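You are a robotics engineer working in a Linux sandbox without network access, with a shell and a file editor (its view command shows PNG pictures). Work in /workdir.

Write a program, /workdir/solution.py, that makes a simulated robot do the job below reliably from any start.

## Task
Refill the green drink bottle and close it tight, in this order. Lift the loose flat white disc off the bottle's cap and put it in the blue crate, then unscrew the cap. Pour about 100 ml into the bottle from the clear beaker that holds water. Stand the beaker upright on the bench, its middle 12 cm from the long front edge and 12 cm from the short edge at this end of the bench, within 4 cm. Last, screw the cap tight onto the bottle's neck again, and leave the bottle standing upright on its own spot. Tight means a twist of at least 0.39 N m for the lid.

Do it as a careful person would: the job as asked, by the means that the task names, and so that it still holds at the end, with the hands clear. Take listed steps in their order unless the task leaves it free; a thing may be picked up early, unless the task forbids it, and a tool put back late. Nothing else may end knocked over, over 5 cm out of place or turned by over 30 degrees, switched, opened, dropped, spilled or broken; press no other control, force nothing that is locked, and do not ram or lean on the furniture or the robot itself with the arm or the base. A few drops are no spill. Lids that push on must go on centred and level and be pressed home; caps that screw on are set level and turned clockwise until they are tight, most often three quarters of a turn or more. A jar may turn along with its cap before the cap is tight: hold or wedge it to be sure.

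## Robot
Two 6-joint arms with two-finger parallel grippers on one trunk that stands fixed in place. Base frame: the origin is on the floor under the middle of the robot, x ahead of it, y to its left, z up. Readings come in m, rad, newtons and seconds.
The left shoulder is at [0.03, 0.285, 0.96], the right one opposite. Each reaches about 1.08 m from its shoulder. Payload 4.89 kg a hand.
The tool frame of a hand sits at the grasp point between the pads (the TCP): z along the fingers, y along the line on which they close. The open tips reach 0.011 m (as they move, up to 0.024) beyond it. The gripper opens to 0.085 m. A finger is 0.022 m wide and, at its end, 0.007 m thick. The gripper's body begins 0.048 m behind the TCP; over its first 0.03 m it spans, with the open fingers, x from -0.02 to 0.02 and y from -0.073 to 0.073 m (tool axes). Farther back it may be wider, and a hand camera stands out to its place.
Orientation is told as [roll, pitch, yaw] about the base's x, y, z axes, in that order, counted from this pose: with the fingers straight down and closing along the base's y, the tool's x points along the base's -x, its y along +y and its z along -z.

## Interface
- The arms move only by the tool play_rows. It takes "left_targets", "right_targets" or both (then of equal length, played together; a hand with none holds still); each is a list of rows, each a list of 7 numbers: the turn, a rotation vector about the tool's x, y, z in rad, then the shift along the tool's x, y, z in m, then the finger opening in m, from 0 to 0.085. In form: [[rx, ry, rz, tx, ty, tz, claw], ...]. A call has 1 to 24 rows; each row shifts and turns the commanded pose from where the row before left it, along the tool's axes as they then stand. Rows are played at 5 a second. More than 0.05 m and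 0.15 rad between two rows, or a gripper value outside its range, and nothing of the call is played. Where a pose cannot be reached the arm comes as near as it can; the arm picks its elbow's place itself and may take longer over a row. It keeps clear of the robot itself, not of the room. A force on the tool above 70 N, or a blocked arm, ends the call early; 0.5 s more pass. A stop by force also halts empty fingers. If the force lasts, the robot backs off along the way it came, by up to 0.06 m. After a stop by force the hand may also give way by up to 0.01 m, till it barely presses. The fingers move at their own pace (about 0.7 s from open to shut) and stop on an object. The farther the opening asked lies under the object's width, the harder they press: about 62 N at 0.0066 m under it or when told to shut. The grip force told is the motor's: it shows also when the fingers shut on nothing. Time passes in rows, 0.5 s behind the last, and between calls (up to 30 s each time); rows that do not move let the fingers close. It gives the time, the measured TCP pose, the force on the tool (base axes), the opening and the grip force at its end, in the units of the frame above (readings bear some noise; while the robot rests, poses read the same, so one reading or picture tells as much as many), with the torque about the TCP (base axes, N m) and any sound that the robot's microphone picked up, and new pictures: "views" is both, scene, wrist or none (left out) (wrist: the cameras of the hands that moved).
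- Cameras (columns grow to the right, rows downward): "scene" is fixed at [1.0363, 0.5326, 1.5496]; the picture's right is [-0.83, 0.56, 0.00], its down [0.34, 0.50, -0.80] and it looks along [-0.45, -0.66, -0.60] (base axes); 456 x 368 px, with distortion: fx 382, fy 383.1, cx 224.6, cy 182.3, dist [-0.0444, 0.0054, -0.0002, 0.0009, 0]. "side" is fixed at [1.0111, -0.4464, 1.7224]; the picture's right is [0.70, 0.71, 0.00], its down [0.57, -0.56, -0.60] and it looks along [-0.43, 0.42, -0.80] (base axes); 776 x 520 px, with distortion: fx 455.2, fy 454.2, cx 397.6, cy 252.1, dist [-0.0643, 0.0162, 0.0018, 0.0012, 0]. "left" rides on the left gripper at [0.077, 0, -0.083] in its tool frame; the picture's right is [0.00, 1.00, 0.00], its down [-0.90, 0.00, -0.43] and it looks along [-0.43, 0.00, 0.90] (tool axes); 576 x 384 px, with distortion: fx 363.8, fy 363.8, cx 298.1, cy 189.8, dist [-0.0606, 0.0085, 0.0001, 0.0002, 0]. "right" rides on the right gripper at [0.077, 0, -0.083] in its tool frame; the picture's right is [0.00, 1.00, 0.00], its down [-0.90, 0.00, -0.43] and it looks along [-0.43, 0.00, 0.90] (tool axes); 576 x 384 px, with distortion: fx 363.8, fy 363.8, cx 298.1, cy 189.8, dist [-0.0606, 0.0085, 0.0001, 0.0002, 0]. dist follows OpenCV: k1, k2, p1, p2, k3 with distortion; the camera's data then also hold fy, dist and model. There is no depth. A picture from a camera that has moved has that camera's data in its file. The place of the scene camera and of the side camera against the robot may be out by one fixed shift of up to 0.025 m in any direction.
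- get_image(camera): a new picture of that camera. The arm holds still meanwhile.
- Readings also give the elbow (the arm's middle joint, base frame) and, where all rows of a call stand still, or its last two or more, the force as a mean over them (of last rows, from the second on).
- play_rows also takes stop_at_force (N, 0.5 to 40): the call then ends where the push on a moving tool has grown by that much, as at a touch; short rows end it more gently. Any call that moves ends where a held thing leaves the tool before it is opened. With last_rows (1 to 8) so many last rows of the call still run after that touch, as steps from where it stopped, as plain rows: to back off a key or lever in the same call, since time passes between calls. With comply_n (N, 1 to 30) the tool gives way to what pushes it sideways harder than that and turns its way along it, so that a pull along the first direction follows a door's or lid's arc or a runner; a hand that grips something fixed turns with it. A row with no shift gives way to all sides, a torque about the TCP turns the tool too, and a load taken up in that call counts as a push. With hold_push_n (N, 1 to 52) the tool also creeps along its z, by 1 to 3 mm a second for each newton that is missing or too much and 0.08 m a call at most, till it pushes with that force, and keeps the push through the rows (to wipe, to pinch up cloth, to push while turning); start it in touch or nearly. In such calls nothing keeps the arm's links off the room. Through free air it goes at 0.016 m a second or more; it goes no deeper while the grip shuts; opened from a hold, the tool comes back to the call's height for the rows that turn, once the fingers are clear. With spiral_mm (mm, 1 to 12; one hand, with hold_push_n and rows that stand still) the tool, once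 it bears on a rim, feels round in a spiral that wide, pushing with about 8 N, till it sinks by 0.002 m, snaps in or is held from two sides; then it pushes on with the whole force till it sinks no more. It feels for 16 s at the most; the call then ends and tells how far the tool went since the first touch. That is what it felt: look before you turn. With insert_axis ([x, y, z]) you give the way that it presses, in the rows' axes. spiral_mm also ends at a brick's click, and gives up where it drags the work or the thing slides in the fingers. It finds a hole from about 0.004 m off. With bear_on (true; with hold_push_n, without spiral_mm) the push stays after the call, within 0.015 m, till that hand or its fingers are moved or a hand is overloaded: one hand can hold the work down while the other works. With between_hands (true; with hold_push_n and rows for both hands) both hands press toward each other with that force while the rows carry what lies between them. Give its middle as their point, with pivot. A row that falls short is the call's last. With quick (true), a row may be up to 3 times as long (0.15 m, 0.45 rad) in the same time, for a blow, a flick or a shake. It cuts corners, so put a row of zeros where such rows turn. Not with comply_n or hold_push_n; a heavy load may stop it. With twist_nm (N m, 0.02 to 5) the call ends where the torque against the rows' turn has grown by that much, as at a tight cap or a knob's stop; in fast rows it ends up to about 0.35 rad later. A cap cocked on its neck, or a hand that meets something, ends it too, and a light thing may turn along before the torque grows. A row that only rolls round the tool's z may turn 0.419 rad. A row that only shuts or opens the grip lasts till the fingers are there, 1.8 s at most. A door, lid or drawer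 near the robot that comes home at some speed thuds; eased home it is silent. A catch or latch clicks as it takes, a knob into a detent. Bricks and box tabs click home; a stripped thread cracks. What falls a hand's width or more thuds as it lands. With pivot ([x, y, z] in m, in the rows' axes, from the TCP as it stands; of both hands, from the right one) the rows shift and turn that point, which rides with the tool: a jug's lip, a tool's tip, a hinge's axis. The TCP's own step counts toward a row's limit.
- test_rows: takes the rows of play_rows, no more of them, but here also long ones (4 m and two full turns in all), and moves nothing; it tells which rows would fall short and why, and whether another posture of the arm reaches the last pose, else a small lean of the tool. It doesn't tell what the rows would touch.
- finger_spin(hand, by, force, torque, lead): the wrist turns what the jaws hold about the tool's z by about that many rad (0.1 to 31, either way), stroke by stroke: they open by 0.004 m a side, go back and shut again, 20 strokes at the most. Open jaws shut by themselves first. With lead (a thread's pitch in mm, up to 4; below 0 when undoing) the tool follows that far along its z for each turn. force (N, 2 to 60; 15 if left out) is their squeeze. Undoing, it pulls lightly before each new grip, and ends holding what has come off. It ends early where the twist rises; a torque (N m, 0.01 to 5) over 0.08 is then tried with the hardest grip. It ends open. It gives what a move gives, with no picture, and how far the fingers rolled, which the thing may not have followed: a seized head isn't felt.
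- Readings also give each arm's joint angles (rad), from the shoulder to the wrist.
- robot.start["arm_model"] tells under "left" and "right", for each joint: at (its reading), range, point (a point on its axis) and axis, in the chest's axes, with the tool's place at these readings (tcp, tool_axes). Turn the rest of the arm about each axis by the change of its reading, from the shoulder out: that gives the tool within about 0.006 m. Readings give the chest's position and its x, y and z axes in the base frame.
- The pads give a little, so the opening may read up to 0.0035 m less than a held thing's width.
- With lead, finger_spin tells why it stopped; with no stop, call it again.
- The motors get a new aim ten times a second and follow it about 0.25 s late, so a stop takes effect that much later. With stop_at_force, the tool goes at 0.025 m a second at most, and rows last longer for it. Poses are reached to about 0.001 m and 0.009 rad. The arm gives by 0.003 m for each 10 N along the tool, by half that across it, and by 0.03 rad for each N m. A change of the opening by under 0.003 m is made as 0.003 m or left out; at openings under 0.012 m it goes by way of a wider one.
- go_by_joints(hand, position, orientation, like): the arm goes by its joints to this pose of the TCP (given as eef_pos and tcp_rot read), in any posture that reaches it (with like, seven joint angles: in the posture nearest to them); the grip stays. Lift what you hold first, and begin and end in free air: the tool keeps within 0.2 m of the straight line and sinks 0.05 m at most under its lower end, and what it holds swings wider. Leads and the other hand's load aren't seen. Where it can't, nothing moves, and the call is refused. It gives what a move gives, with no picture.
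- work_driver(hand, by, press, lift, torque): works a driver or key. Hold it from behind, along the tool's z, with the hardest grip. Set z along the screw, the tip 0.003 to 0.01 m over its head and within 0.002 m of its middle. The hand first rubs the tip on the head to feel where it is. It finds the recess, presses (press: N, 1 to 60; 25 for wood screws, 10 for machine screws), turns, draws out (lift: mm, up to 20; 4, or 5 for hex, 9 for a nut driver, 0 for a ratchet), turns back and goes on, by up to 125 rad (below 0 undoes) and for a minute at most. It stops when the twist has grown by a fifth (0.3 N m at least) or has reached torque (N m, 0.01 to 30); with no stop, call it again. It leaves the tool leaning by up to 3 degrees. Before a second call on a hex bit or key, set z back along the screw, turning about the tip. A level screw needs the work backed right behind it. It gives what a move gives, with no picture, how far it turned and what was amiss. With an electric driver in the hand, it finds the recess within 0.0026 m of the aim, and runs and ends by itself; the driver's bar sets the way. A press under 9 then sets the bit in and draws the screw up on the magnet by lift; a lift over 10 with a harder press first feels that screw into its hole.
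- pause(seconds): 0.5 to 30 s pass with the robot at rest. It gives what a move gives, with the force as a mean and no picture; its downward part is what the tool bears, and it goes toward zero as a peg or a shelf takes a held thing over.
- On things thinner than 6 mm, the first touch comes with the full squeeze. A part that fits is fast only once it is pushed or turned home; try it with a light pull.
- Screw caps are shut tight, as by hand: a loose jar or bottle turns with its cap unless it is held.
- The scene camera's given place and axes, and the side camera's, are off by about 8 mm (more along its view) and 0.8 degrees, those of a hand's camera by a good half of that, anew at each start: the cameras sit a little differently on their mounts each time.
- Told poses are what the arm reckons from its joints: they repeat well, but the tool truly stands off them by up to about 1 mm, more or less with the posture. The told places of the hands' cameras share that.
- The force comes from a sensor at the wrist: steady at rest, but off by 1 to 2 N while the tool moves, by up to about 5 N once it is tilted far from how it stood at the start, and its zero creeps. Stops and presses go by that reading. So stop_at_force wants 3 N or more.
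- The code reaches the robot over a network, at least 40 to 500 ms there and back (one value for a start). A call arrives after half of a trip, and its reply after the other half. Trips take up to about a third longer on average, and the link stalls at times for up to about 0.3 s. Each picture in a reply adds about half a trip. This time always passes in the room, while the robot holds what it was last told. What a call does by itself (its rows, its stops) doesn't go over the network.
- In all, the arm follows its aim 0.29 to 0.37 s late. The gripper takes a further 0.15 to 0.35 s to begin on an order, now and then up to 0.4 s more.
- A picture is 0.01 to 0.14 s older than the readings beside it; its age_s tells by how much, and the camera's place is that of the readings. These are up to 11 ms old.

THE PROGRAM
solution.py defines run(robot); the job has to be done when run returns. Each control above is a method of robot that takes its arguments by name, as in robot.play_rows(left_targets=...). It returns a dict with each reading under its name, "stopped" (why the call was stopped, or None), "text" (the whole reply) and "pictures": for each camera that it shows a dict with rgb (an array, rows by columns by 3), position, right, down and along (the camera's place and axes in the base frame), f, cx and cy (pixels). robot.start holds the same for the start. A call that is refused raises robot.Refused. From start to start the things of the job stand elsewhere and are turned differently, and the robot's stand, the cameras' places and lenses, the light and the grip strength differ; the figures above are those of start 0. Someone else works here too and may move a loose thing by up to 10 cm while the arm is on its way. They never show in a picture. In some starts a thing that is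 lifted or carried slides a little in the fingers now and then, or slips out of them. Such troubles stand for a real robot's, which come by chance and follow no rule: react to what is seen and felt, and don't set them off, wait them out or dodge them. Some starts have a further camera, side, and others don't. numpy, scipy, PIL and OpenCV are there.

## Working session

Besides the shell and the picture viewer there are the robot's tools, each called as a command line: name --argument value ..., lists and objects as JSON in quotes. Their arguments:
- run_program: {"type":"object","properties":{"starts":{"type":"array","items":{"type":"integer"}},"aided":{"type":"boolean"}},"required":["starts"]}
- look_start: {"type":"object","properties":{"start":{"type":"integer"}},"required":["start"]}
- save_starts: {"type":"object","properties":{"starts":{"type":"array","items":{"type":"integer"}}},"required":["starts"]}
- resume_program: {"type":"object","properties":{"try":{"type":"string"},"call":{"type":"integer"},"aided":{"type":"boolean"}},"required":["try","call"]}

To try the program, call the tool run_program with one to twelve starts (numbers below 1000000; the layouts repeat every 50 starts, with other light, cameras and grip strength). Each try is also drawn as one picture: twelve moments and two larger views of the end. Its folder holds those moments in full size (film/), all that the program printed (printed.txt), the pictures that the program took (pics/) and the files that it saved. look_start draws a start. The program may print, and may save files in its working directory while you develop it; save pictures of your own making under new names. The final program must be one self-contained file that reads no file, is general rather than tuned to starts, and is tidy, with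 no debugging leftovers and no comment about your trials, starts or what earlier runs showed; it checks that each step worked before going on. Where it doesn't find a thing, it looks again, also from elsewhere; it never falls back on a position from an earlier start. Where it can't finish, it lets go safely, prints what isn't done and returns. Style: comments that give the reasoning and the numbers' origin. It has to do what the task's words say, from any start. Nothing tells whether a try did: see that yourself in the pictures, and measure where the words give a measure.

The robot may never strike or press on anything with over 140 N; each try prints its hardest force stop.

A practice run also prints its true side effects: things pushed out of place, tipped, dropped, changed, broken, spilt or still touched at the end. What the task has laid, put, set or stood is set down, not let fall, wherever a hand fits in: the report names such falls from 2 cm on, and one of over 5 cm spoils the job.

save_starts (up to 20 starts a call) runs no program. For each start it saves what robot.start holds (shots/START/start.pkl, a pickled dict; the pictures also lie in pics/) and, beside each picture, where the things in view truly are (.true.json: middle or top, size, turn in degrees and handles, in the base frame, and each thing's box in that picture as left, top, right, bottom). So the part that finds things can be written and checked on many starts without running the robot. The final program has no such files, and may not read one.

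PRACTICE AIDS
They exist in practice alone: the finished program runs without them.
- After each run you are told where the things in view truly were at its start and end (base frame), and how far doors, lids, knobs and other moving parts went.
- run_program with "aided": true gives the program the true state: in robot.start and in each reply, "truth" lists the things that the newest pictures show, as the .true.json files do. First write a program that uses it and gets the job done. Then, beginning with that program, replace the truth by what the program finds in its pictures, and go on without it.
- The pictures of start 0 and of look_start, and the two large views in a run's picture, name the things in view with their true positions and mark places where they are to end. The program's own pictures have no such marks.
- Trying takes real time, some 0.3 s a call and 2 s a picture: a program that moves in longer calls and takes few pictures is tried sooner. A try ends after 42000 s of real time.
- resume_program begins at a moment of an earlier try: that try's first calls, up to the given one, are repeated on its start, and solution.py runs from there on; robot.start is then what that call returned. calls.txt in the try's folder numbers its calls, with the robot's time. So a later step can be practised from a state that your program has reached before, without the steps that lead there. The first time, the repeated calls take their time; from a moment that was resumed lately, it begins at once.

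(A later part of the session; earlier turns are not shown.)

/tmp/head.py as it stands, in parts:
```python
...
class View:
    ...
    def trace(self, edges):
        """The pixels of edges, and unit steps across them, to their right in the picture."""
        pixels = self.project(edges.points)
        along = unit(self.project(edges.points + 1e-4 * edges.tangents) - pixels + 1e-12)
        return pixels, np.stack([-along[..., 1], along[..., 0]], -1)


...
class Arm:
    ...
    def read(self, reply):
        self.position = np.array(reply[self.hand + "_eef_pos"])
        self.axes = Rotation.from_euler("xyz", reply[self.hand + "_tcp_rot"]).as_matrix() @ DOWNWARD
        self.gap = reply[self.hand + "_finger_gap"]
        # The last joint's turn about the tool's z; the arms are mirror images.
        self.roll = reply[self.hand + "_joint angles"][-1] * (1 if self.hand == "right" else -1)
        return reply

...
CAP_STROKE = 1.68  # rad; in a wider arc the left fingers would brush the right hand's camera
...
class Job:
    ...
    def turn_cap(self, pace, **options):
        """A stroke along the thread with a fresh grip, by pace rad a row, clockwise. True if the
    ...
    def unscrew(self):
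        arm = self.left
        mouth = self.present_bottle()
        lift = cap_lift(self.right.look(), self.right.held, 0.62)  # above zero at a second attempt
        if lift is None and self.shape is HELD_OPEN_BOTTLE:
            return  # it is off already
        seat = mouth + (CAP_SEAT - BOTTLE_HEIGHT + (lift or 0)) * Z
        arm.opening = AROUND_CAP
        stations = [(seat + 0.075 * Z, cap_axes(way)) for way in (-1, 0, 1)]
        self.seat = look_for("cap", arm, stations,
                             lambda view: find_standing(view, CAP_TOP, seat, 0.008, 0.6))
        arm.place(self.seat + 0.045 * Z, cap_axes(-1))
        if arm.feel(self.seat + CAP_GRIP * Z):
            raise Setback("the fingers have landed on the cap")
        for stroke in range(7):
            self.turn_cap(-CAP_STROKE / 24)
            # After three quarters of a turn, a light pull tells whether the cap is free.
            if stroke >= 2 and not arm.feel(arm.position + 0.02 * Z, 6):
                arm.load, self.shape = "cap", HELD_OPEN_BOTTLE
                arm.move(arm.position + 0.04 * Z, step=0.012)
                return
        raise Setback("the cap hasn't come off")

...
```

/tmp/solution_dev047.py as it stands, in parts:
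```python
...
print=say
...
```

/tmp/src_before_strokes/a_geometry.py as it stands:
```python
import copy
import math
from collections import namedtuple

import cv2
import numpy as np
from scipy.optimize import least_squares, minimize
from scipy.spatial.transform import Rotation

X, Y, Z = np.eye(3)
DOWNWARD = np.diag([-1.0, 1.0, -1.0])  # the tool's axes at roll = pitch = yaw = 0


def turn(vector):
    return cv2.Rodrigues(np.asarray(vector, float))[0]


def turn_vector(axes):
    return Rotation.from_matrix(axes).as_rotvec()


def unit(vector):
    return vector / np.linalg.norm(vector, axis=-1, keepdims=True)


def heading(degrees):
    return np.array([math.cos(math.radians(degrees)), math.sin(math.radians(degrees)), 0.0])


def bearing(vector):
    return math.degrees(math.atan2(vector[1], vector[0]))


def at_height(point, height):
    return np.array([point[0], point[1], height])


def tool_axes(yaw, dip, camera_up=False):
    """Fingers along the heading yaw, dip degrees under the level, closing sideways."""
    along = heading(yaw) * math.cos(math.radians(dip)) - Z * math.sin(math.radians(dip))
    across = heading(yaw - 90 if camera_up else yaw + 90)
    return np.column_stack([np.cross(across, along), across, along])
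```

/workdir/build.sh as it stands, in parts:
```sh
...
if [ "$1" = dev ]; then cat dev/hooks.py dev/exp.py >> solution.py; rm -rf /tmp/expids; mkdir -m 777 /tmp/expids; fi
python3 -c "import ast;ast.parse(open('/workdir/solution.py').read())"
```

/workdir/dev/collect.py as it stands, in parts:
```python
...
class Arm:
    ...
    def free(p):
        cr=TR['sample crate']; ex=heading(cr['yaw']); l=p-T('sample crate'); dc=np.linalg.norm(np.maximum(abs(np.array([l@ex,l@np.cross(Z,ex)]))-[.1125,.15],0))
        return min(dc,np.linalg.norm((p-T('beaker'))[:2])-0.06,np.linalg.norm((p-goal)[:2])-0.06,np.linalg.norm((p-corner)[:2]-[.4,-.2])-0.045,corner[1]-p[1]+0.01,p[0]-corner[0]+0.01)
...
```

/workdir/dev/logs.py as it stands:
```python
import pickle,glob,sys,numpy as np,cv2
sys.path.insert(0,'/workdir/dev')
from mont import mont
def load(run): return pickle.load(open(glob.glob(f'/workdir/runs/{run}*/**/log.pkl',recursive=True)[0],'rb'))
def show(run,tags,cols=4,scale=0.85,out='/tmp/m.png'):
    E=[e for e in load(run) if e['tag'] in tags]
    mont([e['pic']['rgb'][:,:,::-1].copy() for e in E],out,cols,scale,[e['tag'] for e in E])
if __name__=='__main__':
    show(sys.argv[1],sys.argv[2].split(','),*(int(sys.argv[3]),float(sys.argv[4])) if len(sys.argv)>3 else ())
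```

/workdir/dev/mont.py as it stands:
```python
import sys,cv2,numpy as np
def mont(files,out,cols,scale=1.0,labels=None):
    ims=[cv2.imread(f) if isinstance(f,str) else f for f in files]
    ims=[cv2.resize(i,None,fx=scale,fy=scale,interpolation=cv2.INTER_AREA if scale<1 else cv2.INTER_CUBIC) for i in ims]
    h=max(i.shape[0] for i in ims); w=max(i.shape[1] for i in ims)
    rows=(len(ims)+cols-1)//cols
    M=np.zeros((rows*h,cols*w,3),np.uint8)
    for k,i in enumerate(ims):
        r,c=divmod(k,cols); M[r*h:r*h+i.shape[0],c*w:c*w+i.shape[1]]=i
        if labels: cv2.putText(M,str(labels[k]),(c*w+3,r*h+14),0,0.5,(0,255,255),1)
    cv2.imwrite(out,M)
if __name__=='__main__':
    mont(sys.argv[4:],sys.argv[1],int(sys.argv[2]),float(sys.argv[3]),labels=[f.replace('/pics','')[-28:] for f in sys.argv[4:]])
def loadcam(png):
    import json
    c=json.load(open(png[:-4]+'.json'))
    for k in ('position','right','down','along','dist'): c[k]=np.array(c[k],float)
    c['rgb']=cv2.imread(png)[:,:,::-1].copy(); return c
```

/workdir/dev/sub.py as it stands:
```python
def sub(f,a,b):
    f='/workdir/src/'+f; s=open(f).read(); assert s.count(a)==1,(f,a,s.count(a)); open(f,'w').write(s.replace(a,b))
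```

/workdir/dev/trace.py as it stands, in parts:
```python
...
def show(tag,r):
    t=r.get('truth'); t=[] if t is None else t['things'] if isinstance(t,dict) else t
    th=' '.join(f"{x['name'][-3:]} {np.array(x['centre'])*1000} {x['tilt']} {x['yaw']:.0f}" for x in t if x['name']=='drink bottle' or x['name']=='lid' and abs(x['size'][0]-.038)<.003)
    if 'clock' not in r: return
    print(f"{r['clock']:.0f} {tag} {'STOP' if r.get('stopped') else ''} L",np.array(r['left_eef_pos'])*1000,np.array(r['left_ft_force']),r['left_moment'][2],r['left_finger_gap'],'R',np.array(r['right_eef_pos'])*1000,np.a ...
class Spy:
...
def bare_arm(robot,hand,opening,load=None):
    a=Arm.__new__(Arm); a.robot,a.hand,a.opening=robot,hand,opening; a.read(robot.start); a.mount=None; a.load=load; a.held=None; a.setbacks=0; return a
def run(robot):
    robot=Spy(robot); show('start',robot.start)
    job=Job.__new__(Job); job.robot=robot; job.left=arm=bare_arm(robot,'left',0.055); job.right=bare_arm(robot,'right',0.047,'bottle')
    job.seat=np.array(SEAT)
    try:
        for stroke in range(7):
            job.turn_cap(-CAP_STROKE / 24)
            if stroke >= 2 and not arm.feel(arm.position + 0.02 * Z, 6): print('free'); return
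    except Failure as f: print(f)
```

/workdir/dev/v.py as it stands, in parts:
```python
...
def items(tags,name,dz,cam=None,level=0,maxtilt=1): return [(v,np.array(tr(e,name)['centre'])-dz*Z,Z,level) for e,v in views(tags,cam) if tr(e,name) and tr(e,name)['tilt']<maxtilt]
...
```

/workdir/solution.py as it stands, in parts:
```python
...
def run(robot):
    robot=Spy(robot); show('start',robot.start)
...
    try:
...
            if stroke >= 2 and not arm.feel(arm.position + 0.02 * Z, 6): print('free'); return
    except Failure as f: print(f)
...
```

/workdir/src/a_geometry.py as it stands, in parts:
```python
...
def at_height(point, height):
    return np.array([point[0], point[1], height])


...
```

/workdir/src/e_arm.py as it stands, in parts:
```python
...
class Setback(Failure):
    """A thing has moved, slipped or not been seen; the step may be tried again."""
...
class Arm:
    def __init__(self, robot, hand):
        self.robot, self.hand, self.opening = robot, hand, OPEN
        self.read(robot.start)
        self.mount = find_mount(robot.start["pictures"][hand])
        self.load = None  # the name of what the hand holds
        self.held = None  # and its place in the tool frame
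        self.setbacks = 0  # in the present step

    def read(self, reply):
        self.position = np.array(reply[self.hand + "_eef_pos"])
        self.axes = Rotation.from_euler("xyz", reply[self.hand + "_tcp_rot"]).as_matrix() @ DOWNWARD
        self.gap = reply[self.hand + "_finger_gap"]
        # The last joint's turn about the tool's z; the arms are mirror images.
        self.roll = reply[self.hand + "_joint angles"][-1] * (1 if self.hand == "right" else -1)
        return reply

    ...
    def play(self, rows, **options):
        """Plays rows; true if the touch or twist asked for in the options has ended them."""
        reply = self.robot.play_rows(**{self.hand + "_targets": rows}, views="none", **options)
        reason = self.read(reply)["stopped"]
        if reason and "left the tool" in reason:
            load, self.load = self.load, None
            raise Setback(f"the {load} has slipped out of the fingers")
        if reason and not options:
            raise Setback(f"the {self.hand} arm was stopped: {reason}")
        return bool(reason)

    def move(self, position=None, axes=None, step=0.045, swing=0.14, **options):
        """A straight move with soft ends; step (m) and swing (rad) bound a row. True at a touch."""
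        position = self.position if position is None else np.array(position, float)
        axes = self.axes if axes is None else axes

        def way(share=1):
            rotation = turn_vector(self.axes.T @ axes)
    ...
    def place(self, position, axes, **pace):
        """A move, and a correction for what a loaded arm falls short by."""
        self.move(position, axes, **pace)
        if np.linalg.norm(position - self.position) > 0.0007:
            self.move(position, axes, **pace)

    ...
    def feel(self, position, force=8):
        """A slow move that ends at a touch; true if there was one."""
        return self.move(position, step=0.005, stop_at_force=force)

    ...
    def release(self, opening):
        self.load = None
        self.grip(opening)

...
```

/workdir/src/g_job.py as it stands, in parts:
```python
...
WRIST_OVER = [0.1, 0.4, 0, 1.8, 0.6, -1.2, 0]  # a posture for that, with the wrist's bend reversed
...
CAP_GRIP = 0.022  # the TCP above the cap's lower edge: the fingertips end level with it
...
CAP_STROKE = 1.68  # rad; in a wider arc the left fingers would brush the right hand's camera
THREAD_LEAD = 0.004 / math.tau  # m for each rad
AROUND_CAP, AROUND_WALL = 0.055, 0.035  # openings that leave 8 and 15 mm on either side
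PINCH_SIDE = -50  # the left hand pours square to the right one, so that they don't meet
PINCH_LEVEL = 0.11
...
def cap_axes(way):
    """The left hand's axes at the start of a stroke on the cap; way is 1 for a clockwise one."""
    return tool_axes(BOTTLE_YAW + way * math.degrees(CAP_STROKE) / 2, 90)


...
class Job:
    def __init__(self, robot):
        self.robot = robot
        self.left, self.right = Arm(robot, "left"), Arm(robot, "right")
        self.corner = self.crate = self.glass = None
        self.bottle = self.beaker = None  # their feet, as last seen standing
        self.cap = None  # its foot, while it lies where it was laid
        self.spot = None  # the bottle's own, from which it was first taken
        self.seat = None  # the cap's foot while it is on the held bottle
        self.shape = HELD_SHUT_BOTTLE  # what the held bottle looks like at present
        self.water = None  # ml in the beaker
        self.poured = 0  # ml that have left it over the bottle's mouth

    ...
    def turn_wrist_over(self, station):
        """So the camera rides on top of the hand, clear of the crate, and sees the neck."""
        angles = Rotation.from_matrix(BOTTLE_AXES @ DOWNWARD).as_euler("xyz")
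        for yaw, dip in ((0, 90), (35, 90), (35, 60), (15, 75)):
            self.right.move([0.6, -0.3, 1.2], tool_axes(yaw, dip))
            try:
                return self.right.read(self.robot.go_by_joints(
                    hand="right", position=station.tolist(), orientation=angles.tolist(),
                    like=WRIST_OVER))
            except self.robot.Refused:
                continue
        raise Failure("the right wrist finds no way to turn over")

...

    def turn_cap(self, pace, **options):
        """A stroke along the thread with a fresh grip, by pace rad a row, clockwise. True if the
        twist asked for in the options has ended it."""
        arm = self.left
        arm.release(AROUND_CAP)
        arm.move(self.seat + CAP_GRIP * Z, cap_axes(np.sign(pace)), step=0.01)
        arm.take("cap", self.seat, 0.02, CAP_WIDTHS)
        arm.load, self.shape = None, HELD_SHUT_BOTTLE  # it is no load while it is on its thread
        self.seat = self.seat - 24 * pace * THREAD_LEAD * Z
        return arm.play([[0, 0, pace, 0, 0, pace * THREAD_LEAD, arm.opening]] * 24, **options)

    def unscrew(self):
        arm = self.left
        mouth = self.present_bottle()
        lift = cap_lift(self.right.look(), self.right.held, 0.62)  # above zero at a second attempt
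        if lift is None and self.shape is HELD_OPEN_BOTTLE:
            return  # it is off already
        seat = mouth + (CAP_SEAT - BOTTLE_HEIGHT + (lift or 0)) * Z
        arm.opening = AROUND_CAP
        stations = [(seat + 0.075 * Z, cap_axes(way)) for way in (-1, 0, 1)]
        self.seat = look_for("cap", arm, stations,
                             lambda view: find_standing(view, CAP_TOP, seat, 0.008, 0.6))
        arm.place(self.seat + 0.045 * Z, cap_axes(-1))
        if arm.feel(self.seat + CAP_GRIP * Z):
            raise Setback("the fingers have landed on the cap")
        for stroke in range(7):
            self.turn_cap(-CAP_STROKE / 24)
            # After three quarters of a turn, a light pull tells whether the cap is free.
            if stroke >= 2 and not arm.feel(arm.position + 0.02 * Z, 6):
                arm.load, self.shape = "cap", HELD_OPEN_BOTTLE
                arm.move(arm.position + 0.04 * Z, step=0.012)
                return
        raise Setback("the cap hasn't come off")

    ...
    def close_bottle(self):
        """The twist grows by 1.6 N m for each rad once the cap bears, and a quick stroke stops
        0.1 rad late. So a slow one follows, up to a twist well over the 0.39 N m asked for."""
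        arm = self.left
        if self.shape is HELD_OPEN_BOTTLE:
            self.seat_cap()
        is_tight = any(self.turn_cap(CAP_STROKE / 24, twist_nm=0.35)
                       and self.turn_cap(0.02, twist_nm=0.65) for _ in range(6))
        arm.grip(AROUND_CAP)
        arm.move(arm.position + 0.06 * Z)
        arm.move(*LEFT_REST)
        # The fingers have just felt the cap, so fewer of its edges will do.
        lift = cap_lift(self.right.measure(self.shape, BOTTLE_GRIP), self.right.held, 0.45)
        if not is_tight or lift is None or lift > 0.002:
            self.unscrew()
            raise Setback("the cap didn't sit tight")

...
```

```bash
cd /workdir; (cat /tmp/head.py; sed 's/for stroke in range(7):/for stroke in range(3,7):/; s/bare_arm(robot,.left.,0.055)/bare_arm(robot,"left",0.02)/' dev/trace.py; echo "SEAT=[0.5830,0.1002,1.1409]") | sed "s/    try:\n        for stroke/XX/" > solution.py
python3 - <<'E'
s=open('/workdir/solution.py').read()
s=s.replace("""            job.turn_cap(-CAP_STROKE / 24)
            if stroke >= 2""","""            job.turn_cap(-CAP_STROKE / 24); print(robot.get_image(camera='right')['truth'].__class__ and '', end=''); show('seen',robot._r.pause(seconds=0.5))
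            if stroke >= 2""")
s=s.replace("    job.seat=np.array(SEAT)\n","    job.seat=np.array(SEAT); robot.get_image(camera='right'); robot.pause(seconds=0.5)\n")
open('/workdir/solution.py','w').write(s)
E
tail -14 solution.py
```

```text
        return call
import sys
def bare_arm(robot,hand,opening,load=None):
    a=Arm.__new__(Arm); a.robot,a.hand,a.opening=robot,hand,opening; a.read(robot.start); a.mount=None; a.load=load; a.held=None; a.setbacks=0; return a
def run(robot):
    robot=Spy(robot); show('start',robot.start)
    job=Job.__new__(Job); job.robot=robot; job.left=arm=bare_arm(robot,"left",0.02); job.right=bare_arm(robot,'right',0.047,'bottle')
    job.seat=np.array(SEAT); robot.get_image(camera='right'); robot.pause(seconds=0.5)
    try:
        for stroke in range(3,7):
            job.turn_cap(-CAP_STROKE / 24); print(robot.get_image(camera='right')['truth'].__class__ and '', end=''); show('seen',robot._r.pause(seconds=0.5))
            if stroke >= 2 and not arm.feel(arm.position + 0.02 * Z, 6): print('free'); return
    except Failure as f: print(f)
SEAT=[0.5830,0.1002,1.1409]
```

resume_program --try "047_start32" --call 69 --aided true

```text
start 32: the program ran to its end; ended at 150 s after 9 calls; force stops 0; side effects: drink was pushed out of place; drink is still touched; drink/cap is still touched; picture: runs/051_start32/film.png
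truly, at the start (base frame, m): plastic lid middle [0.91, -0.114, 1.014], turned -90.0 degrees; sample crate middle [0.659, -0.109, 0.83], turned 93.0 degrees; drink bottle middle [0.91, -0.114, 0.892], turned -35.0 degrees; beaker middle [0.706, 0.099, 0.841], turned 14.0 degrees; lab bench middle [0.977, -1.615, 0.39], turned -90.0 degrees
truly, at the end (base frame, m): plastic lid middle [0.715, -0.075, 0.789], turned -21.0 degrees; sample crate middle [0.659, -0.109, 0.83], turned 93.0 degrees; drink bottle middle [0.582, 0.098, 1.04], turned -36.0 degrees; beaker middle [0.706, 0.099, 0.841], turned 14.0 degrees; lab bench middle [0.977, -1.615, 0.39], turned -90.0 degrees; lid middle [0.584, 0.101, 1.169], turned -11.0 degrees; sample bag middle [0.582, -0.072, 0.836], turned -177.0 degrees; sample bag middle [0.571, -0.095, 0.842], turned -177.0 degrees; sample bag middle [0.578, -0.107, 0.837], turned -177.0 degrees; sample bag middle [0.585, -0.13, 0.845], turned -177.0 degrees; sample bag middle [0.574, -0.144, 0.841], turned -177.0 degrees; sample bag middle [0.581, -0.166, 0.848], turned -177.0 degrees; sample bag middle [0.588, -0.18, 0.845], turned -177.0 degrees; drinking glass middle [0.889, 0.071, 0.838], turned -90.0 degrees
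132 start STOP L [ 584.5   99.3 1167.1] [-0.3  2.8  0.6] 0.0 0.0372 R [ 576.2   93.7 1072.4] [-0.4 -3.2 -1.1] 0.0567 44.6 tle [ 583.   98. 1040.] 1 -36 lid [ 584.   95. 1154.] 2 -106
134 <module>  L [ 584.5   99.  1167. ] [-0.7  3.6  0.4] -0.01 0.0372 R [ 576.1   93.5 1072.4] [-0.4 -3.6 -0.9] 0.0567 45.1 tle [ 582.   98. 1040.] 1 -36 lid [ 584.   95. 1154.] 2 -106
135 grip  L [ 584.5   98.1 1167.1] [-0.3  0.1  0.2] 0.0 0.0549 R [ 576.1   94.1 1072.2] [-0.9 -0.6 -1.4] 0.0567 44.8 tle [ 582.   99. 1040.] 1 -36 lid [ 583.   97. 1150.] 1 -107
139 move  L [ 583.5  100.4 1163. ] [-0.5  0.1  0.1] 0.02 0.0549 R [ 576.2   94.2 1072.2] [-0.7 -0.7 -1.3] 0.0567 44.1 tle [ 582.   99. 1040.] 1 -36 lid [ 583.   98. 1150.] 1 -107
140 grip  L [ 583.    99.3 1163.3] [-0.5 -2.9  0.7] 0.0 0.0375 R [ 575.9   95.2 1071.7] [ 0.1  1.9 -2. ] 0.0567 44.6 tle [ 582.   99. 1039.] 1 -36 lid [ 584.   99. 1150.] 1 -107
146 turn_cap  L [ 582.9   99.2 1163.4] [-0.5 -3.6  0.4] 0.0 0.0375 R [ 575.7   95.4 1071.9] [-0.6  2.4 -1.7] 0.0567 45.0 tle [ 582.   99. 1039.] 1 -36 lid [ 583.  100. 1150.] 0 -11
147 seen  L [ 582.9   99.2 1163.4] [-0.4 -3.6  0.8] 0.0 0.0375 R [ 575.7   95.3 1071.9] [-0.8  2.8 -1.7] 0.0567 45.1 tle [ 582.   99. 1039.] 1 -36 lid [ 583.  100. 1150.] 0 -11
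150 move  L [ 583.2  100.2 1182.6] [-0.1  0.6 -0.2] -0.02 0.0375 R [ 576.3   94.1 1072.1] [-1.2 -1.  -1.5] 0.0567 43.9 tle [ 582.   98. 1040.] 1 -36 lid [ 584.  101. 1169.] 0 -11
free
```

```bash
cd /workdir; (cat /tmp/head.py; cat dev/trace.py; cat <<'E'
def run(robot):
    robot=Spy(robot); show('start',robot.start); print(robot.start['text'][:900]); robot.get_image(camera='right'); robot.get_image(camera='left'); robot.pause(seconds=0.5)
E
) > solution.py
```

```text
(no output)
```

resume_program --try "047_start32" --call 78 --aided true

```text
start 32: the program ran to its end; ended at 164 s after 3 calls; force stops 0; side effects: drink was pushed out of place; drink is still touched; drink/cap is still touched; picture: runs/052_start32/film.png
truly, at the start (base frame, m): plastic lid middle [0.91, -0.114, 1.014], turned -90.0 degrees; sample crate middle [0.659, -0.109, 0.83], turned 93.0 degrees; drink bottle middle [0.91, -0.114, 0.892], turned -35.0 degrees; beaker middle [0.706, 0.099, 0.841], turned 14.0 degrees; lab bench middle [0.977, -1.615, 0.39], turned -90.0 degrees
truly, at the end (base frame, m): plastic lid middle [0.715, -0.075, 0.789], turned -21.0 degrees; sample crate middle [0.659, -0.109, 0.83], turned 93.0 degrees; drink bottle middle [0.582, 0.099, 1.04], turned -32.0 degrees; beaker middle [0.706, 0.099, 0.841], turned 14.0 degrees; lab bench middle [0.977, -1.615, 0.39], turned -90.0 degrees; lid middle [0.581, 0.097, 1.154], turned -96.0 degrees; sample bag middle [0.582, -0.072, 0.836], turned -177.0 degrees; sample bag middle [0.571, -0.095, 0.842], turned -177.0 degrees; sample bag middle [0.578, -0.107, 0.837], turned -177.0 degrees; sample bag middle [0.585, -0.13, 0.845], turned -177.0 degrees; sample bag middle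 [0.574, -0.144, 0.841], turned -177.0 degrees; sample bag middle [0.581, -0.166, 0.848], turned -177.0 degrees; sample bag middle [0.588, -0.18, 0.845], turned -177.0 degrees; drinking glass middle [0.889, 0.071, 0.838], turned -90.0 degrees
162 start  L [ 581.6  101.1 1164.1] [-6.9  7.2  0.1] -1.43 0.0372 R [ 576.4   95.4 1072.6] [ 5.3 -7.8 -1.5] 0.0624 53.4 tle [ 582.   99. 1040.] 1 -32 lid [ 581.   97. 1154.] 1 -96
clock: 162.4
left_eef_pos: [0.5816, 0.1011, 1.1641]
left_tcp_rot: [0.005, -0.002, 1.403]
left_ft_force: [-6.9, 7.2, 0.1]
left_moment: [0.08, 0.01, -1.43]
left_finger_gap: 0.0372
left_grasp_force: 53.4
left_joint angles: [0.328, 0.255, 0.0, 1.225, 1.475, 1.571, 1.731]
left_elbow: [0.159, 0.3789, 1.3711]
right_eef_pos: [0.5764, 0.0954, 1.0726]
right_tcp_rot: [-0.002, 1.244, -2.468]
right_ft_force: [5.3, -7.8, -1.5]
right_moment: [0.56, 0.38, 1.24]
right_finger_gap: 0.0624
right_grasp_force: 53.4
right_joint angles: [0.564, 0.34, 0.0, 1.531, -0.028, -1.464, -0.035]
right_elbow: [0.176, -0.3381, 1.361]
left joints allow a turn about the tool's z of: [4.712, -1.222]
chest position: [-0.0001, -0.0002, 0.9598]
chest axes: [[1.0, 0.0, 0.0], [0.0, 1.0, 0.0], [0.0, 0.0, 1.0]]
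164 <module>  L [ 581.5  101.2 1164.1] [-7.2  7.6  0.2] -1.43 0.0372 R [ 576.4   95.5 1072.5] [ 5.7 -8.3 -1.4] 0.0624 53.7 tle [ 582.   99. 1040.] 1 -32 lid [ 581.   97. 1154.] 1 -96
```

resume_program --try "047_start32" --call 88 --aided true

```text
start 32: the program ran to its end; ended at 192 s after 3 calls; force stops 0; side effects: drink was pushed out of place; drink is still touched; drink/cap is still touched; picture: runs/053_start32/film.png
truly, at the start (base frame, m): plastic lid middle [0.91, -0.114, 1.014], turned -90.0 degrees; sample crate middle [0.659, -0.109, 0.83], turned 93.0 degrees; drink bottle middle [0.91, -0.114, 0.892], turned -35.0 degrees; beaker middle [0.706, 0.099, 0.841], turned 14.0 degrees; lab bench middle [0.977, -1.615, 0.39], turned -90.0 degrees
truly, at the end (base frame, m): plastic lid middle [0.715, -0.075, 0.789], turned -21.0 degrees; sample crate middle [0.659, -0.109, 0.83], turned 93.0 degrees; drink bottle middle [0.582, 0.099, 1.044], turned -29.0 degrees; beaker middle [0.706, 0.099, 0.841], turned 14.0 degrees; lab bench middle [0.977, -1.615, 0.39], turned -90.0 degrees; lid middle [0.585, 0.101, 1.159], turned -93.0 degrees; sample bag middle [0.582, -0.072, 0.836], turned -177.0 degrees; sample bag middle [0.571, -0.095, 0.842], turned -177.0 degrees; sample bag middle [0.578, -0.107, 0.837], turned -177.0 degrees; sample bag middle [0.585, -0.13, 0.845], turned -177.0 degrees; sample bag middle [0.574, -0.144, 0.841], turned -177.0 degrees; sample bag middle [0.581, -0.166, 0.848], turned -177.0 degrees; sample bag middle [0.588, -0.18, 0.845], turned -177.0 degrees; drinking glass middle [0.889, 0.071, 0.838], turned -90.0 degrees
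191 start STOP L [ 581.2  100.5 1165.5] [-0.7  1.   0.6] 0.11 0.0381 R [ 577.3   96.3 1077.2] [-0.9 -1.6 -1.6] 0.0624 53.4 tle [ 582.  100. 1044.] 3 -29 lid [ 584.  101. 1159.] 3 -93
clock: 190.8
left_eef_pos: [0.5812, 0.1005, 1.1655]
left_tcp_rot: [0.007, 0.004, 0.079]
left_ft_force: [-0.7, 1.0, 0.6]
left_moment: [0.04, -0.08, 0.11]
left_finger_gap: 0.0381
left_grasp_force: 53.5
left_joint angles: [0.33, 0.257, 0.0, 1.22, 1.471, 1.574, 0.41]
left_elbow: [0.16, 0.3779, 1.3711]
right_eef_pos: [0.5773, 0.0963, 1.0772]
right_tcp_rot: [0.005, 1.237, -2.409]
right_ft_force: [-0.9, -1.6, -1.6]
right_moment: [0.02, -0.17, -0.19]
right_finger_gap: 0.0624
right_grasp_force: 53.4
right_joint angles: [0.541, 0.34, 0.0, 1.515, -0.056, -1.395, -0.065]
right_elbow: [0.178, -0.3411, 1.361]
left joints allow a turn about the tool's z of: [3.316, -2.618]
chest position: [-0.0002, -0.0002, 0.9598]
chest axes: [[1.0, 0.0, 0.0001], [0.0, 1.0, 0.0], [-0.0001, 0.0, 1.0]]
stopped in row 5 (left hand): the held thing left the tool; the commanded pose is now the measured one
192 <module>  L [ 581.4  100.4 1165.4] [-0.8  0.5  0.5] 0.11 0.0381 R [ 577.5   96.2 1077.2] [-0.5 -1.4 -1.8] 0.0624 53.7 tle [ 582.   99. 1044.] 3 -29 lid [ 585.  101. 1159.] 3 -93
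```

resume_program --try "047_start32" --call 71 --aided true

```text
start 32: the program ran to its end; ended at 139 s after 3 calls; force stops 0; side effects: drink was pushed out of place; drink is still touched; picture: runs/054_start32/film.png
truly, at the start (base frame, m): plastic lid middle [0.91, -0.114, 1.014], turned -90.0 degrees; sample crate middle [0.659, -0.109, 0.83], turned 93.0 degrees; drink bottle middle [0.91, -0.114, 0.892], turned -35.0 degrees; beaker middle [0.706, 0.099, 0.841], turned 14.0 degrees; lab bench middle [0.977, -1.615, 0.39], turned -90.0 degrees
truly, at the end (base frame, m): plastic lid middle [0.715, -0.075, 0.789], turned -21.0 degrees; sample crate middle [0.659, -0.109, 0.83], turned 93.0 degrees; drink bottle middle [0.581, 0.098, 1.04], turned -37.0 degrees; beaker middle [0.706, 0.099, 0.841], turned 14.0 degrees; lab bench middle [0.977, -1.615, 0.39], turned -90.0 degrees; lid middle [0.58, 0.094, 1.154], turned -101.0 degrees; sample bag middle [0.582, -0.072, 0.836], turned -177.0 degrees; sample bag middle [0.571, -0.095, 0.842], turned -177.0 degrees; sample bag middle [0.578, -0.107, 0.837], turned -177.0 degrees; sample bag middle [0.585, -0.13, 0.845], turned -177.0 degrees; sample bag middle [0.574, -0.144, 0.841], turned -177.0 degrees; sample bag middle [0.581, -0.166, 0.848], turned -177.0 degrees; sample bag middle [0.588, -0.18, 0.845], turned -177.0 degrees; drinking glass middle [0.889, 0.071, 0.838], turned -90.0 degrees
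137 start  L [ 583.5  100.  1163. ] [0.3 0.4 0.4] -0.01 0.0549 R [ 576.1   94.1 1072.2] [-0.9 -1.  -1.1] 0.0624 53.4 tle [ 581.   98. 1040.] 1 -37 lid [ 580.   94. 1154.] 1 -101
clock: 137.4
left_eef_pos: [0.5835, 0.1, 1.163]
left_tcp_rot: [-0.007, -0.003, -0.23]
left_ft_force: [0.3, 0.4, 0.4]
left_moment: [-0.06, 0.05, -0.01]
left_finger_gap: 0.0549
left_grasp_force: 0.1
left_joint angles: [0.326, 0.253, 0.0, 1.232, 1.491, 1.566, 0.096]
left_elbow: [0.159, 0.3789, 1.3711]
right_eef_pos: [0.5761, 0.0941, 1.0722]
right_tcp_rot: [-0.047, 1.262, -2.585]
right_ft_force: [-0.9, -1.0, -1.1]
right_moment: [0.04, -0.11, -0.05]
right_finger_gap: 0.0624
right_grasp_force: 53.4
right_joint angles: [0.595, 0.34, 0.0, 1.539, 0.002, -1.559, 0.01]
right_elbow: [0.174, -0.3351, 1.361]
left joints allow a turn about the tool's z of: [3.142, -2.967]
chest position: [-0.0001, -0.0002, 0.9598]
chest axes: [[1.0, 0.0, 0.0], [0.0, 1.0, 0.0], [0.0, 0.0, 1.0]]
139 <module>  L [ 583.6  100.2 1162.9] [0.  0.4 0. ] -0.01 0.0549 R [ 576.1   94.1 1072.2] [-0.7 -0.8 -1.1] 0.0624 54.0 tle [ 581.   98. 1040.] 1 -37 lid [ 580.   94. 1154.] 1 -101
```

resume_program --try "047_start32" --call 72 --aided true

```text
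start 32: the program ran to its end; ended at 145 s after 3 calls; force stops 0; side effects: drink was pushed out of place; drink is still touched; drink/cap is still touched; picture: runs/055_start32/film.png
truly, at the start (base frame, m): plastic lid middle [0.91, -0.114, 1.014], turned -90.0 degrees; sample crate middle [0.659, -0.109, 0.83], turned 93.0 degrees; drink bottle middle [0.91, -0.114, 0.892], turned -35.0 degrees; beaker middle [0.706, 0.099, 0.841], turned 14.0 degrees; lab bench middle [0.977, -1.615, 0.39], turned -90.0 degrees
truly, at the end (base frame, m): plastic lid middle [0.715, -0.075, 0.789], turned -21.0 degrees; sample crate middle [0.659, -0.109, 0.83], turned 93.0 degrees; drink bottle middle [0.581, 0.099, 1.039], turned -36.0 degrees; beaker middle [0.706, 0.099, 0.841], turned 14.0 degrees; lab bench middle [0.977, -1.615, 0.39], turned -90.0 degrees; lid middle [0.581, 0.098, 1.152], turned -101.0 degrees; sample bag middle [0.582, -0.072, 0.836], turned -177.0 degrees; sample bag middle [0.571, -0.095, 0.842], turned -177.0 degrees; sample bag middle [0.578, -0.107, 0.837], turned -177.0 degrees; sample bag middle [0.585, -0.13, 0.845], turned -177.0 degrees; sample bag middle [0.574, -0.144, 0.841], turned -177.0 degrees; sample bag middle [0.581, -0.166, 0.848], turned -177.0 degrees; sample bag middle [0.588, -0.18, 0.845], turned -177.0 degrees; drinking glass middle [0.889, 0.071, 0.838], turned -90.0 degrees
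143 start  L [ 583.2   98.  1164. ] [-1.1 -6.2  2.4] -0.13 0.0384 R [ 575.9   96.4 1070.6] [ 0.6  6.1 -3.3] 0.0624 53.7 tle [ 581.   99. 1038.] 2 -36 lid [ 581.   98. 1152.] 2 -101
clock: 143.3
left_eef_pos: [0.5832, 0.098, 1.164]
left_tcp_rot: [-0.009, -0.007, -0.236]
left_ft_force: [-1.1, -6.2, 2.4]
left_mean force: [-1.31, -5.89, 2.31]
left_moment: [-0.09, -0.07, -0.13]
left_finger_gap: 0.0384
left_grasp_force: 54.1
left_joint angles: [0.328, 0.253, 0.0, 1.23, 1.492, 1.564, 0.093]
left_elbow: [0.159, 0.379, 1.371]
right_eef_pos: [0.5759, 0.0964, 1.0706]
right_tcp_rot: [0.0, 1.246, -2.529]
right_ft_force: [0.6, 6.1, -3.3]
right_mean force: [0.46, 5.71, -3.16]
right_moment: [-0.62, 0.08, 0.14]
right_finger_gap: 0.0624
right_grasp_force: 53.7
right_joint angles: [0.597, 0.349, 0.0, 1.525, -0.021, -1.557, -0.005]
right_elbow: [0.176, -0.3329, 1.359]
left joints allow a turn about the tool's z of: [3.142, -2.967]
chest position: [-0.0001, -0.0002, 0.9598]
chest axes: [[1.0, 0.0, 0.0], [0.0, 1.0, 0.0], [0.0, 0.0, 1.0]]
145 <module>  L [ 582.9   98.  1164.1] [-0.5 -5.9  2.1] -0.09 0.0384 R [ 575.7   96.3 1070.7] [-0.2  5.9 -3.2] 0.0624 53.8 tle [ 581.   99. 1039.] 2 -36 lid [ 581.   98. 1152.] 2 -101
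```

```bash
cd /workdir; cat > solution.py <<'E'
def run(robot):
    out=[]
    for k in range(16):
        r=robot.play_rows(left_targets=[[0,0,-0.025,0,0,0,0.02]]*2,views='none'); out.append(r['left_moment'][2])
    print(out, r['right_finger_gap'])
E
for r in 047_start29 047_start31; do echo $r; sed -n 52,66p runs/$r/calls.txt | tr '\n' ';'; done
cat > /tmp/b.py <<'E'
exec(open('/workdir/dev/v.py').read())
G={}
for d in sorted(glob.glob('/workdir/runs/0[34]*/log.pkl')):
    try: L=pickle.load(open(d,'rb'))
    except Exception: continue
    for e in L:
        if e.get('load'): G.setdefault(e['load'],[]).append(e['gap'])
for k,v in G.items(): print(k,len(v),np.sort(v)[:6]*1000,np.percentile(v,[5,50,95,100])*1000)
E
python3 /tmp/b.py
```

```text
047_start29
52 87.5 s get_image;53 89.8 s play_rows;54 89.9 s get_image;55 91.2 s get_image;56 93.7 s play_rows;57 93.8 s get_image;58 94.8 s play_rows;59 95.7 s play_rows;60 97.8 s play_rows;61 98.9 s play_rows;62 99.8 s play_rows;63 101.5 s play_rows;64 107.0 s play_rows;65 109.4 s play_rows;66 113.1 s play_rows;047_start31
52 87.0 s play_rows;53 87.0 s get_image;54 88.2 s play_rows;55 89.1 s play_rows;56 91.2 s play_rows;57 92.2 s play_rows;58 93.1 s play_rows;59 94.6 s play_rows;60 100.0 s play_rows;61 101.5 s play_rows;62 105.2 s play_rows;63 106.9 s play_rows;64 112.3 s play_rows;65 114.0 s play_rows;66 117.5 s play_rows;disc 36 [72.7 73.1 73.3 73.4 73.5 73.5] [73.25 73.6  73.7  73.7 ]
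bottle 223 [47.1 47.1 47.1 47.1 47.1 47.1] [54.  56.  57.7 62.4]
cap 85 [36.7 36.7 36.7 36.7 37.1 37.1] [37.1 37.4 37.8 38.1]
beaker 146 [5.5 5.5 5.5 5.5 5.5 5.5] [5.6 6.5 7.3 7.3]
```

resume_program --try "047_start32" --call 59

```text
start 32: the program ran to its end; ended at 117 s after 16 calls; force stops 0; side effects: drink was pushed out of place; drink is still touched; drink/cap is still touched; picture: runs/056_start32/film.png
truly, at the start (base frame, m): plastic lid middle [0.91, -0.114, 1.014], turned -90.0 degrees; sample crate middle [0.659, -0.109, 0.83], turned 93.0 degrees; drink bottle middle [0.91, -0.114, 0.892], turned -35.0 degrees; beaker middle [0.706, 0.099, 0.841], turned 14.0 degrees; lab bench middle [0.977, -1.615, 0.39], turned -90.0 degrees
truly, at the end (base frame, m): plastic lid middle [0.715, -0.075, 0.789], turned -21.0 degrees; sample crate middle [0.659, -0.109, 0.83], turned 93.0 degrees; drink bottle middle [0.581, 0.1, 1.038], turned -36.0 degrees; beaker middle [0.706, 0.099, 0.841], turned 14.0 degrees; lab bench middle [0.977, -1.615, 0.39], turned -90.0 degrees; lid middle [0.582, 0.101, 1.146], turned 10.0 degrees; sample bag middle [0.582, -0.072, 0.836], turned -177.0 degrees; sample bag middle [0.571, -0.095, 0.842], turned -177.0 degrees; sample bag middle [0.578, -0.107, 0.837], turned -177.0 degrees; sample bag middle [0.585, -0.13, 0.845], turned -177.0 degrees; sample bag middle [0.574, -0.144, 0.841], turned -177.0 degrees; sample bag middle [0.581, -0.166, 0.848], turned -177.0 degrees; sample bag middle [0.588, -0.18, 0.845], turned -177.0 degrees; drinking glass middle [0.889, 0.071, 0.838], turned -90.0 degrees
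[-0.73, -0.74, -0.72, -0.62, -0.52, -0.4, -0.32, -0.22, -0.12, -0.05, -0.05, -0.04, -0.04, -0.01, -0.04, -0.04] 0.0567
```

resume_program --try "047_start27" --call 58

```text
start 27: the program ran to its end; ended at 114 s after 16 calls; force stops 0; side effects: drink was pushed out of place; drink is still touched; drink/cap is still touched; picture: runs/057_start27/film.png
truly, at the start (base frame, m): plastic lid middle [0.91, -0.115, 1.014], turned -90.0 degrees; sample crate middle [0.671, -0.221, 0.83], turned -99.0 degrees; drink bottle middle [0.91, -0.115, 0.892], turned -35.0 degrees; beaker middle [0.551, 0.045, 0.841], turned 131.0 degrees; lab bench middle [0.977, -1.615, 0.39], turned -90.0 degrees
truly, at the end (base frame, m): plastic lid middle [0.62, -0.184, 0.789], turned -34.0 degrees; sample crate middle [0.671, -0.221, 0.83], turned -99.0 degrees; drink bottle middle [0.579, 0.101, 1.037], turned -36.0 degrees; beaker middle [0.551, 0.045, 0.841], turned 131.0 degrees; lab bench middle [0.977, -1.615, 0.39], turned -90.0 degrees; lid middle [0.579, 0.101, 1.145], turned 10.0 degrees; drinking glass middle [0.889, 0.071, 0.838], turned -90.0 degrees; sample bag middle [0.755, -0.167, 0.845], turned -9.0 degrees; sample bag middle [0.759, -0.182, 0.848], turned -9.0 degrees; sample bag middle [0.762, -0.205, 0.841], turned -9.0 degrees; sample bag middle [0.748, -0.216, 0.845], turned -9.0 degrees
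[-0.71, -0.72, -0.68, -0.61, -0.5, -0.39, -0.31, -0.21, -0.11, -0.05, -0.04, -0.03, -0.04, -0.04, -0.04, -0.05] 0.0567
```

```bash
cd /workdir; cat > /tmp/e.py <<'E'
import sys; sys.path.insert(0,'dev')
from sub import sub
A='src/e_arm.py'; G='src/g_job.py'
sub(A,'''        self.load = None  # the name of what the hand holds
''','''        self.other = None  # the other arm, which shares every stop
        self.load = None  # the name of what the hand holds
''')
sub(A,'''        self.gap = reply[self.hand + "_finger_gap"]
''','''        self.gap = reply[self.hand + "_finger_gap"]
        self.force = np.array(reply[self.hand + "_ft_force"])
''')
sub(A,'''        reason = self.read(reply)["stopped"]
        if reason and "left the tool" in reason:
            load, self.load = self.load, None
            raise Setback(f"the {load} has slipped out of the fingers")
        if reason and not options:
            raise Setback(f"the {self.hand} arm was stopped: {reason}")
        return bool(reason)
''','''        self.read(reply)
        self.other.read(reply)
        reason = reply["stopped"] or ""
        slip = "left the tool" in reason
        for arm in (self, self.other):
            # Fingers that have reached the opening asked have nothing between them.
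            if arm.load and (slip and f"{arm.hand} hand" in reason
                             or arm.gap < arm.opening + 0.0005):
                load, arm.load = arm.load, None
                raise Setback(f"the {load} has slipped out of the fingers")
        if slip or reason and not options:
            raise Setback(f"the {self.hand} arm was stopped: {reason}")
        return bool(reason)
''')
sub(A,'''        self.force = np.array(reply[self.hand + "_ft_force"])
        # The last joint's turn about the tool's z; the arms are mirror images.
        self.roll = reply[self.hand + "_joint angles"][-1] * (1 if self.hand == "right" else -1)
        return reply
''','''        self.force = np.array(reply[self.hand + "_ft_force"])
        # The last joint's turn about the tool's z; the arms are mirror images.
        self.roll = reply[self.hand + "_joint angles"][-1] * (1 if self.hand == "right" else -1)
''')
sub(G,'''        self.corner = self.crate = self.glass = None
''','''        self.left.other, self.right.other = self.right, self.left
        self.corner = self.crate = self.glass = None
''')
sub(G,'''                return self.right.read(self.robot.go_by_joints(
                    hand="right", position=station.tolist(), orientation=angles.tolist(),
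                    like=WRIST_OVER))
            except self.robot.Refused:
                continue
''','''                reply = self.robot.go_by_joints(hand="right", position=station.tolist(),
                                                orientation=angles.tolist(), like=WRIST_OVER)
            except self.robot.Refused:
                continue
            self.right.read(reply)
            return
''')
sub(G,'''THREAD_LEAD = 0.004 / math.tau  # m for each rad
''','''THREAD_LEAD = 0.004 / math.tau  # m for each rad
ARMS_GIVE = 0.0005  # m for each N between the hands, both arms and the right wrist together
''')
sub(G,'''    def turn_cap(self, pace, **options):
        """A stroke along the thread with a fresh grip, by pace rad a row, clockwise. True if the
        twist asked for in the options has ended it."""
        arm = self.left
        arm.release(AROUND_CAP)
        arm.move(self.seat + CAP_GRIP * Z, cap_axes(np.sign(pace)), step=0.01)
''','''    def turn_cap(self, pace, twist):
        """A stroke along the thread with a fresh grip, by pace rad a row, clockwise. True if it
        has ended early, at this twist."""
        arm = self.left
        arm.release(AROUND_CAP)
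        arm.place(self.seat + CAP_GRIP * Z, cap_axes(np.sign(pace)), step=0.01)
''')
sub(G,'''        return arm.play([[0, 0, pace, 0, 0, pace * THREAD_LEAD, arm.opening]] * 24, **options)
''','''        return arm.play([[0, 0, pace, 0, 0, pace * THREAD_LEAD, arm.opening]] * 24, twist_nm=twist)

    def draw_cap_off(self):
        """Lifts the gripped cap in short steps; false if the thread holds it back. It is then
        lowered again, since a cap that is let go half way up may wedge."""
        arm, step = self.left, 0.007 * Z  # on the thread, that pulls with about 10 N
        # A grip off the cap's axis leaves the hands pushing sideways, which would feel like a hold.
        arm.move(arm.position + ARMS_GIVE * at_height(arm.force, 0))
        for steps in (1, 2, 3):
            arm.move(arm.position + step)
            if arm.force[2] < -5:
                arm.move(arm.position - steps * step)
                return False
        return True
''')
sub(G,'''            self.turn_cap(-CAP_STROKE / 24)
            # After three quarters of a turn, a light pull tells whether the cap is free.
            if stroke >= 2 and not arm.feel(arm.position + 0.02 * Z, 6):
''','''            if self.turn_cap(-CAP_STROKE / 24, twist=1.1):  # shut by hand, it yields at 0.75 N m
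                raise Setback("the cap is jammed")
            if stroke >= 2 and self.draw_cap_off():  # from three quarters of a turn on
''')
sub(G,'''        is_tight = any(self.turn_cap(CAP_STROKE / 24, twist_nm=0.35)
                       and self.turn_cap(0.02, twist_nm=0.65) for _ in range(6))
''','''        is_tight = any(self.turn_cap(CAP_STROKE / 24, twist=0.35)
                       and self.turn_cap(0.02, twist=0.65) for _ in range(6))
''')
E
python3 /tmp/e.py; grep -n "\.read(" src/*.py; grep -n "def at_height" -A3 src/a_geometry.py; awk 'length>100{print FILENAME": "FNR}' src/*.py; cat build.sh; grep -h "close_bottle.*twist" runs/04[4-7]*/log.txt | cut -c1-220 | head -12
```

```text
src/e_arm.py:27:        self.read(robot.start)
src/e_arm.py:62:        reason = self.read(reply)["stopped"]
src/g_job.py:239:                return self.right.read(self.robot.go_by_joints(
41:def at_height(point, height):
42-    return np.array([point[0], point[1], height])
43-
44-
#!/bin/sh
# ./build.sh            the final program;   ./build.sh dev   with the development hooks
cd /workdir; cat src/*.py > solution.py
if [ "$1" = dev ]; then cat dev/hooks.py dev/exp.py >> solution.py; rm -rf /tmp/expids; mkdir -m 777 /tmp/expids; fi
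python3 -c "import ast;ast.parse(open('/workdir/solution.py').read())"
 497.3    close_bottle/seat_cap play_rows {'hold_push_n': 6, 'twist_nm': 0.2} None p [ 579.7  101.1 1163.2] F [1.5, -2.2, 5.4] M 0.03 
 522.4    close_bottle/<genexpr>/turn_cap play_rows {'twist_nm': 0.35} stopped in row 20 (left hand): the torque grew by the amount p [ 579.8  100.5 1163.1] F [-0.3, -0.6, 0.5] M -0.19 
 533.3    close_bottle/<genexpr>/turn_cap play_rows {'twist_nm': 0.65} stopped in row 9 (left hand): the torque grew by the amount  p [ 580.4  100.6 1162.3] F [0.0, 0.2, 0.7] M 0.38 
 318.0    close_bottle/seat_cap play_rows {'hold_push_n': 6, 'twist_nm': 0.2} None p [ 579.4   99.1 1157.7] F [1.8, 0.9, 5.2] M 0.06 
 344.2    close_bottle/<genexpr>/turn_cap play_rows {'twist_nm': 0.35} stopped in row 17 (left hand): the torque grew by the amount p [ 580.3   99.1 1159.7] F [1.0, 0.0, -0.2] M -0.29 
 354.2    close_bottle/<genexpr>/turn_cap play_rows {'twist_nm': 0.65} stopped in row 8 (left hand): the torque grew by the amount  p [ 580.7   99.  1159.4] F [0.5, -0.1, 0.1] M 0.25 
 475.0    close_bottle/seat_cap play_rows {'hold_push_n': 6, 'twist_nm': 0.2} None p [ 583.1   98.5 1159.3] F [1.1, 1.0, 6.0] M 0.03 
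 500.3    close_bottle/<genexpr>/turn_cap play_rows {'twist_nm': 0.35} stopped in row 17 (left hand): the torque grew by the amount p [ 580.4   99.4 1160.8] F [0.1, 1.3, -0.1] M -0.21 
 511.6    close_bottle/<genexpr>/turn_cap play_rows {'twist_nm': 0.65} stopped in row 12 (left hand): the torque grew by the amount p [ 581.6   99.  1160.9] F [0.2, -0.2, -0.4] M 0.07 
 599.5    close_bottle/seat_cap play_rows {'hold_push_n': 6, 'twist_nm': 0.2} None p [ 579.4   99.6 1159. ] F [2.8, -2.7, 6.5] M 0.03 
 626.2    close_bottle/<genexpr>/turn_cap play_rows {'twist_nm': 0.35} stopped in row 17 (left hand): the torque grew by the amount p [ 579.4   99.8 1160.2] F [0.3, -1.9, -0.4] M -0.44 
 639.5    close_bottle/<genexpr>/turn_cap play_rows {'twist_nm': 0.65} stopped in row 19 (left hand): the torque grew by the amount p [ 579.7   99.7 1160.3] F [-0.6, -1.2, -0.2] M 0.21 Traceback (most recent call last):
  File "/tmp/e.py", line 4, in <module>
    sub(A,'''        self.load = None  # the name of what the hand holds
    ~~~^^^^^^^^^^^^^^^^^^^^^^^^^^^^^^^^^^^^^^^^^^^^^^^^^^^^^^^^^^^^^^^^^
    ''','''        self.other = None  # the other arm, which shares every stop
    ^^^^^^^^^^^^^^^^^^^^^^^^^^^^^^^^^^^^^^^^^^^^^^^^^^^^^^^^^^^^^^^^^^^^^^^^^^
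            self.load = None  # the name of what the hand holds
            ^^^^^^^^^^^^^^^^^^^^^^^^^^^^^^^^^^^^^^^^^^^^^^^^^^^
    ''')
    ^^^^
  File "/workdir/dev/sub.py", line 2, in sub
    f='/workdir/src/'+f; s=open(f).read(); assert s.count(a)==1,(f,a,s.count(a)); open(f,'w').write(s.replace(a,b))
                           ~~~~^^^
FileNotFoundError: [Errno 2] No such file or directory: '/workdir/src/src/e_arm.py'
```

```bash
cd /workdir; sed -i "s#A='src/e_arm.py'; G='src/g_job.py'#A='e_arm.py'; G='g_job.py'#" /tmp/e.py; python3 /tmp/e.py; grep -n "\.read(" src/*.py; awk 'length>100{print FILENAME": "FNR}' src/*.py
cat src/*.py > /tmp/head.py
python3 - <<'E'
s=open('/workdir/dev/trace.py').read()
s=s[:s.index('def run')]+'''def run(robot):
    robot=Spy(robot); show('start',robot.start)
    job=Job.__new__(Job); job.robot=robot; job.left=arm=bare_arm(robot,'left',OPENING); job.right=bare_arm(robot,'right',0.047,'bottle')
    job.left.other,job.right.other=job.right,job.left
    job.seat=np.array(SEAT); robot.get_image(camera='right')
    try:
        if OPENING<0.03: print('free',job.draw_cap_off()); return
        for stroke in range(7):
            print('jam',job.turn_cap(-CAP_STROKE / 24,1.1))
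            if job.draw_cap_off(): print('free'); return
    except Failure as f: print(f)
'''
open('/workdir/dev/trace.py','w').write(s)
E
(cat /tmp/head.py; cat dev/trace.py; echo "SEAT=[0.5830,0.1002,1.1377]; OPENING=0.02") > solution.py
```

```text
src/e_arm.py:27:        self.read(robot.start)
src/e_arm.py:63:        self.read(reply)
src/e_arm.py:64:        self.other.read(reply)
src/g_job.py:245:            self.right.read(reply)
```

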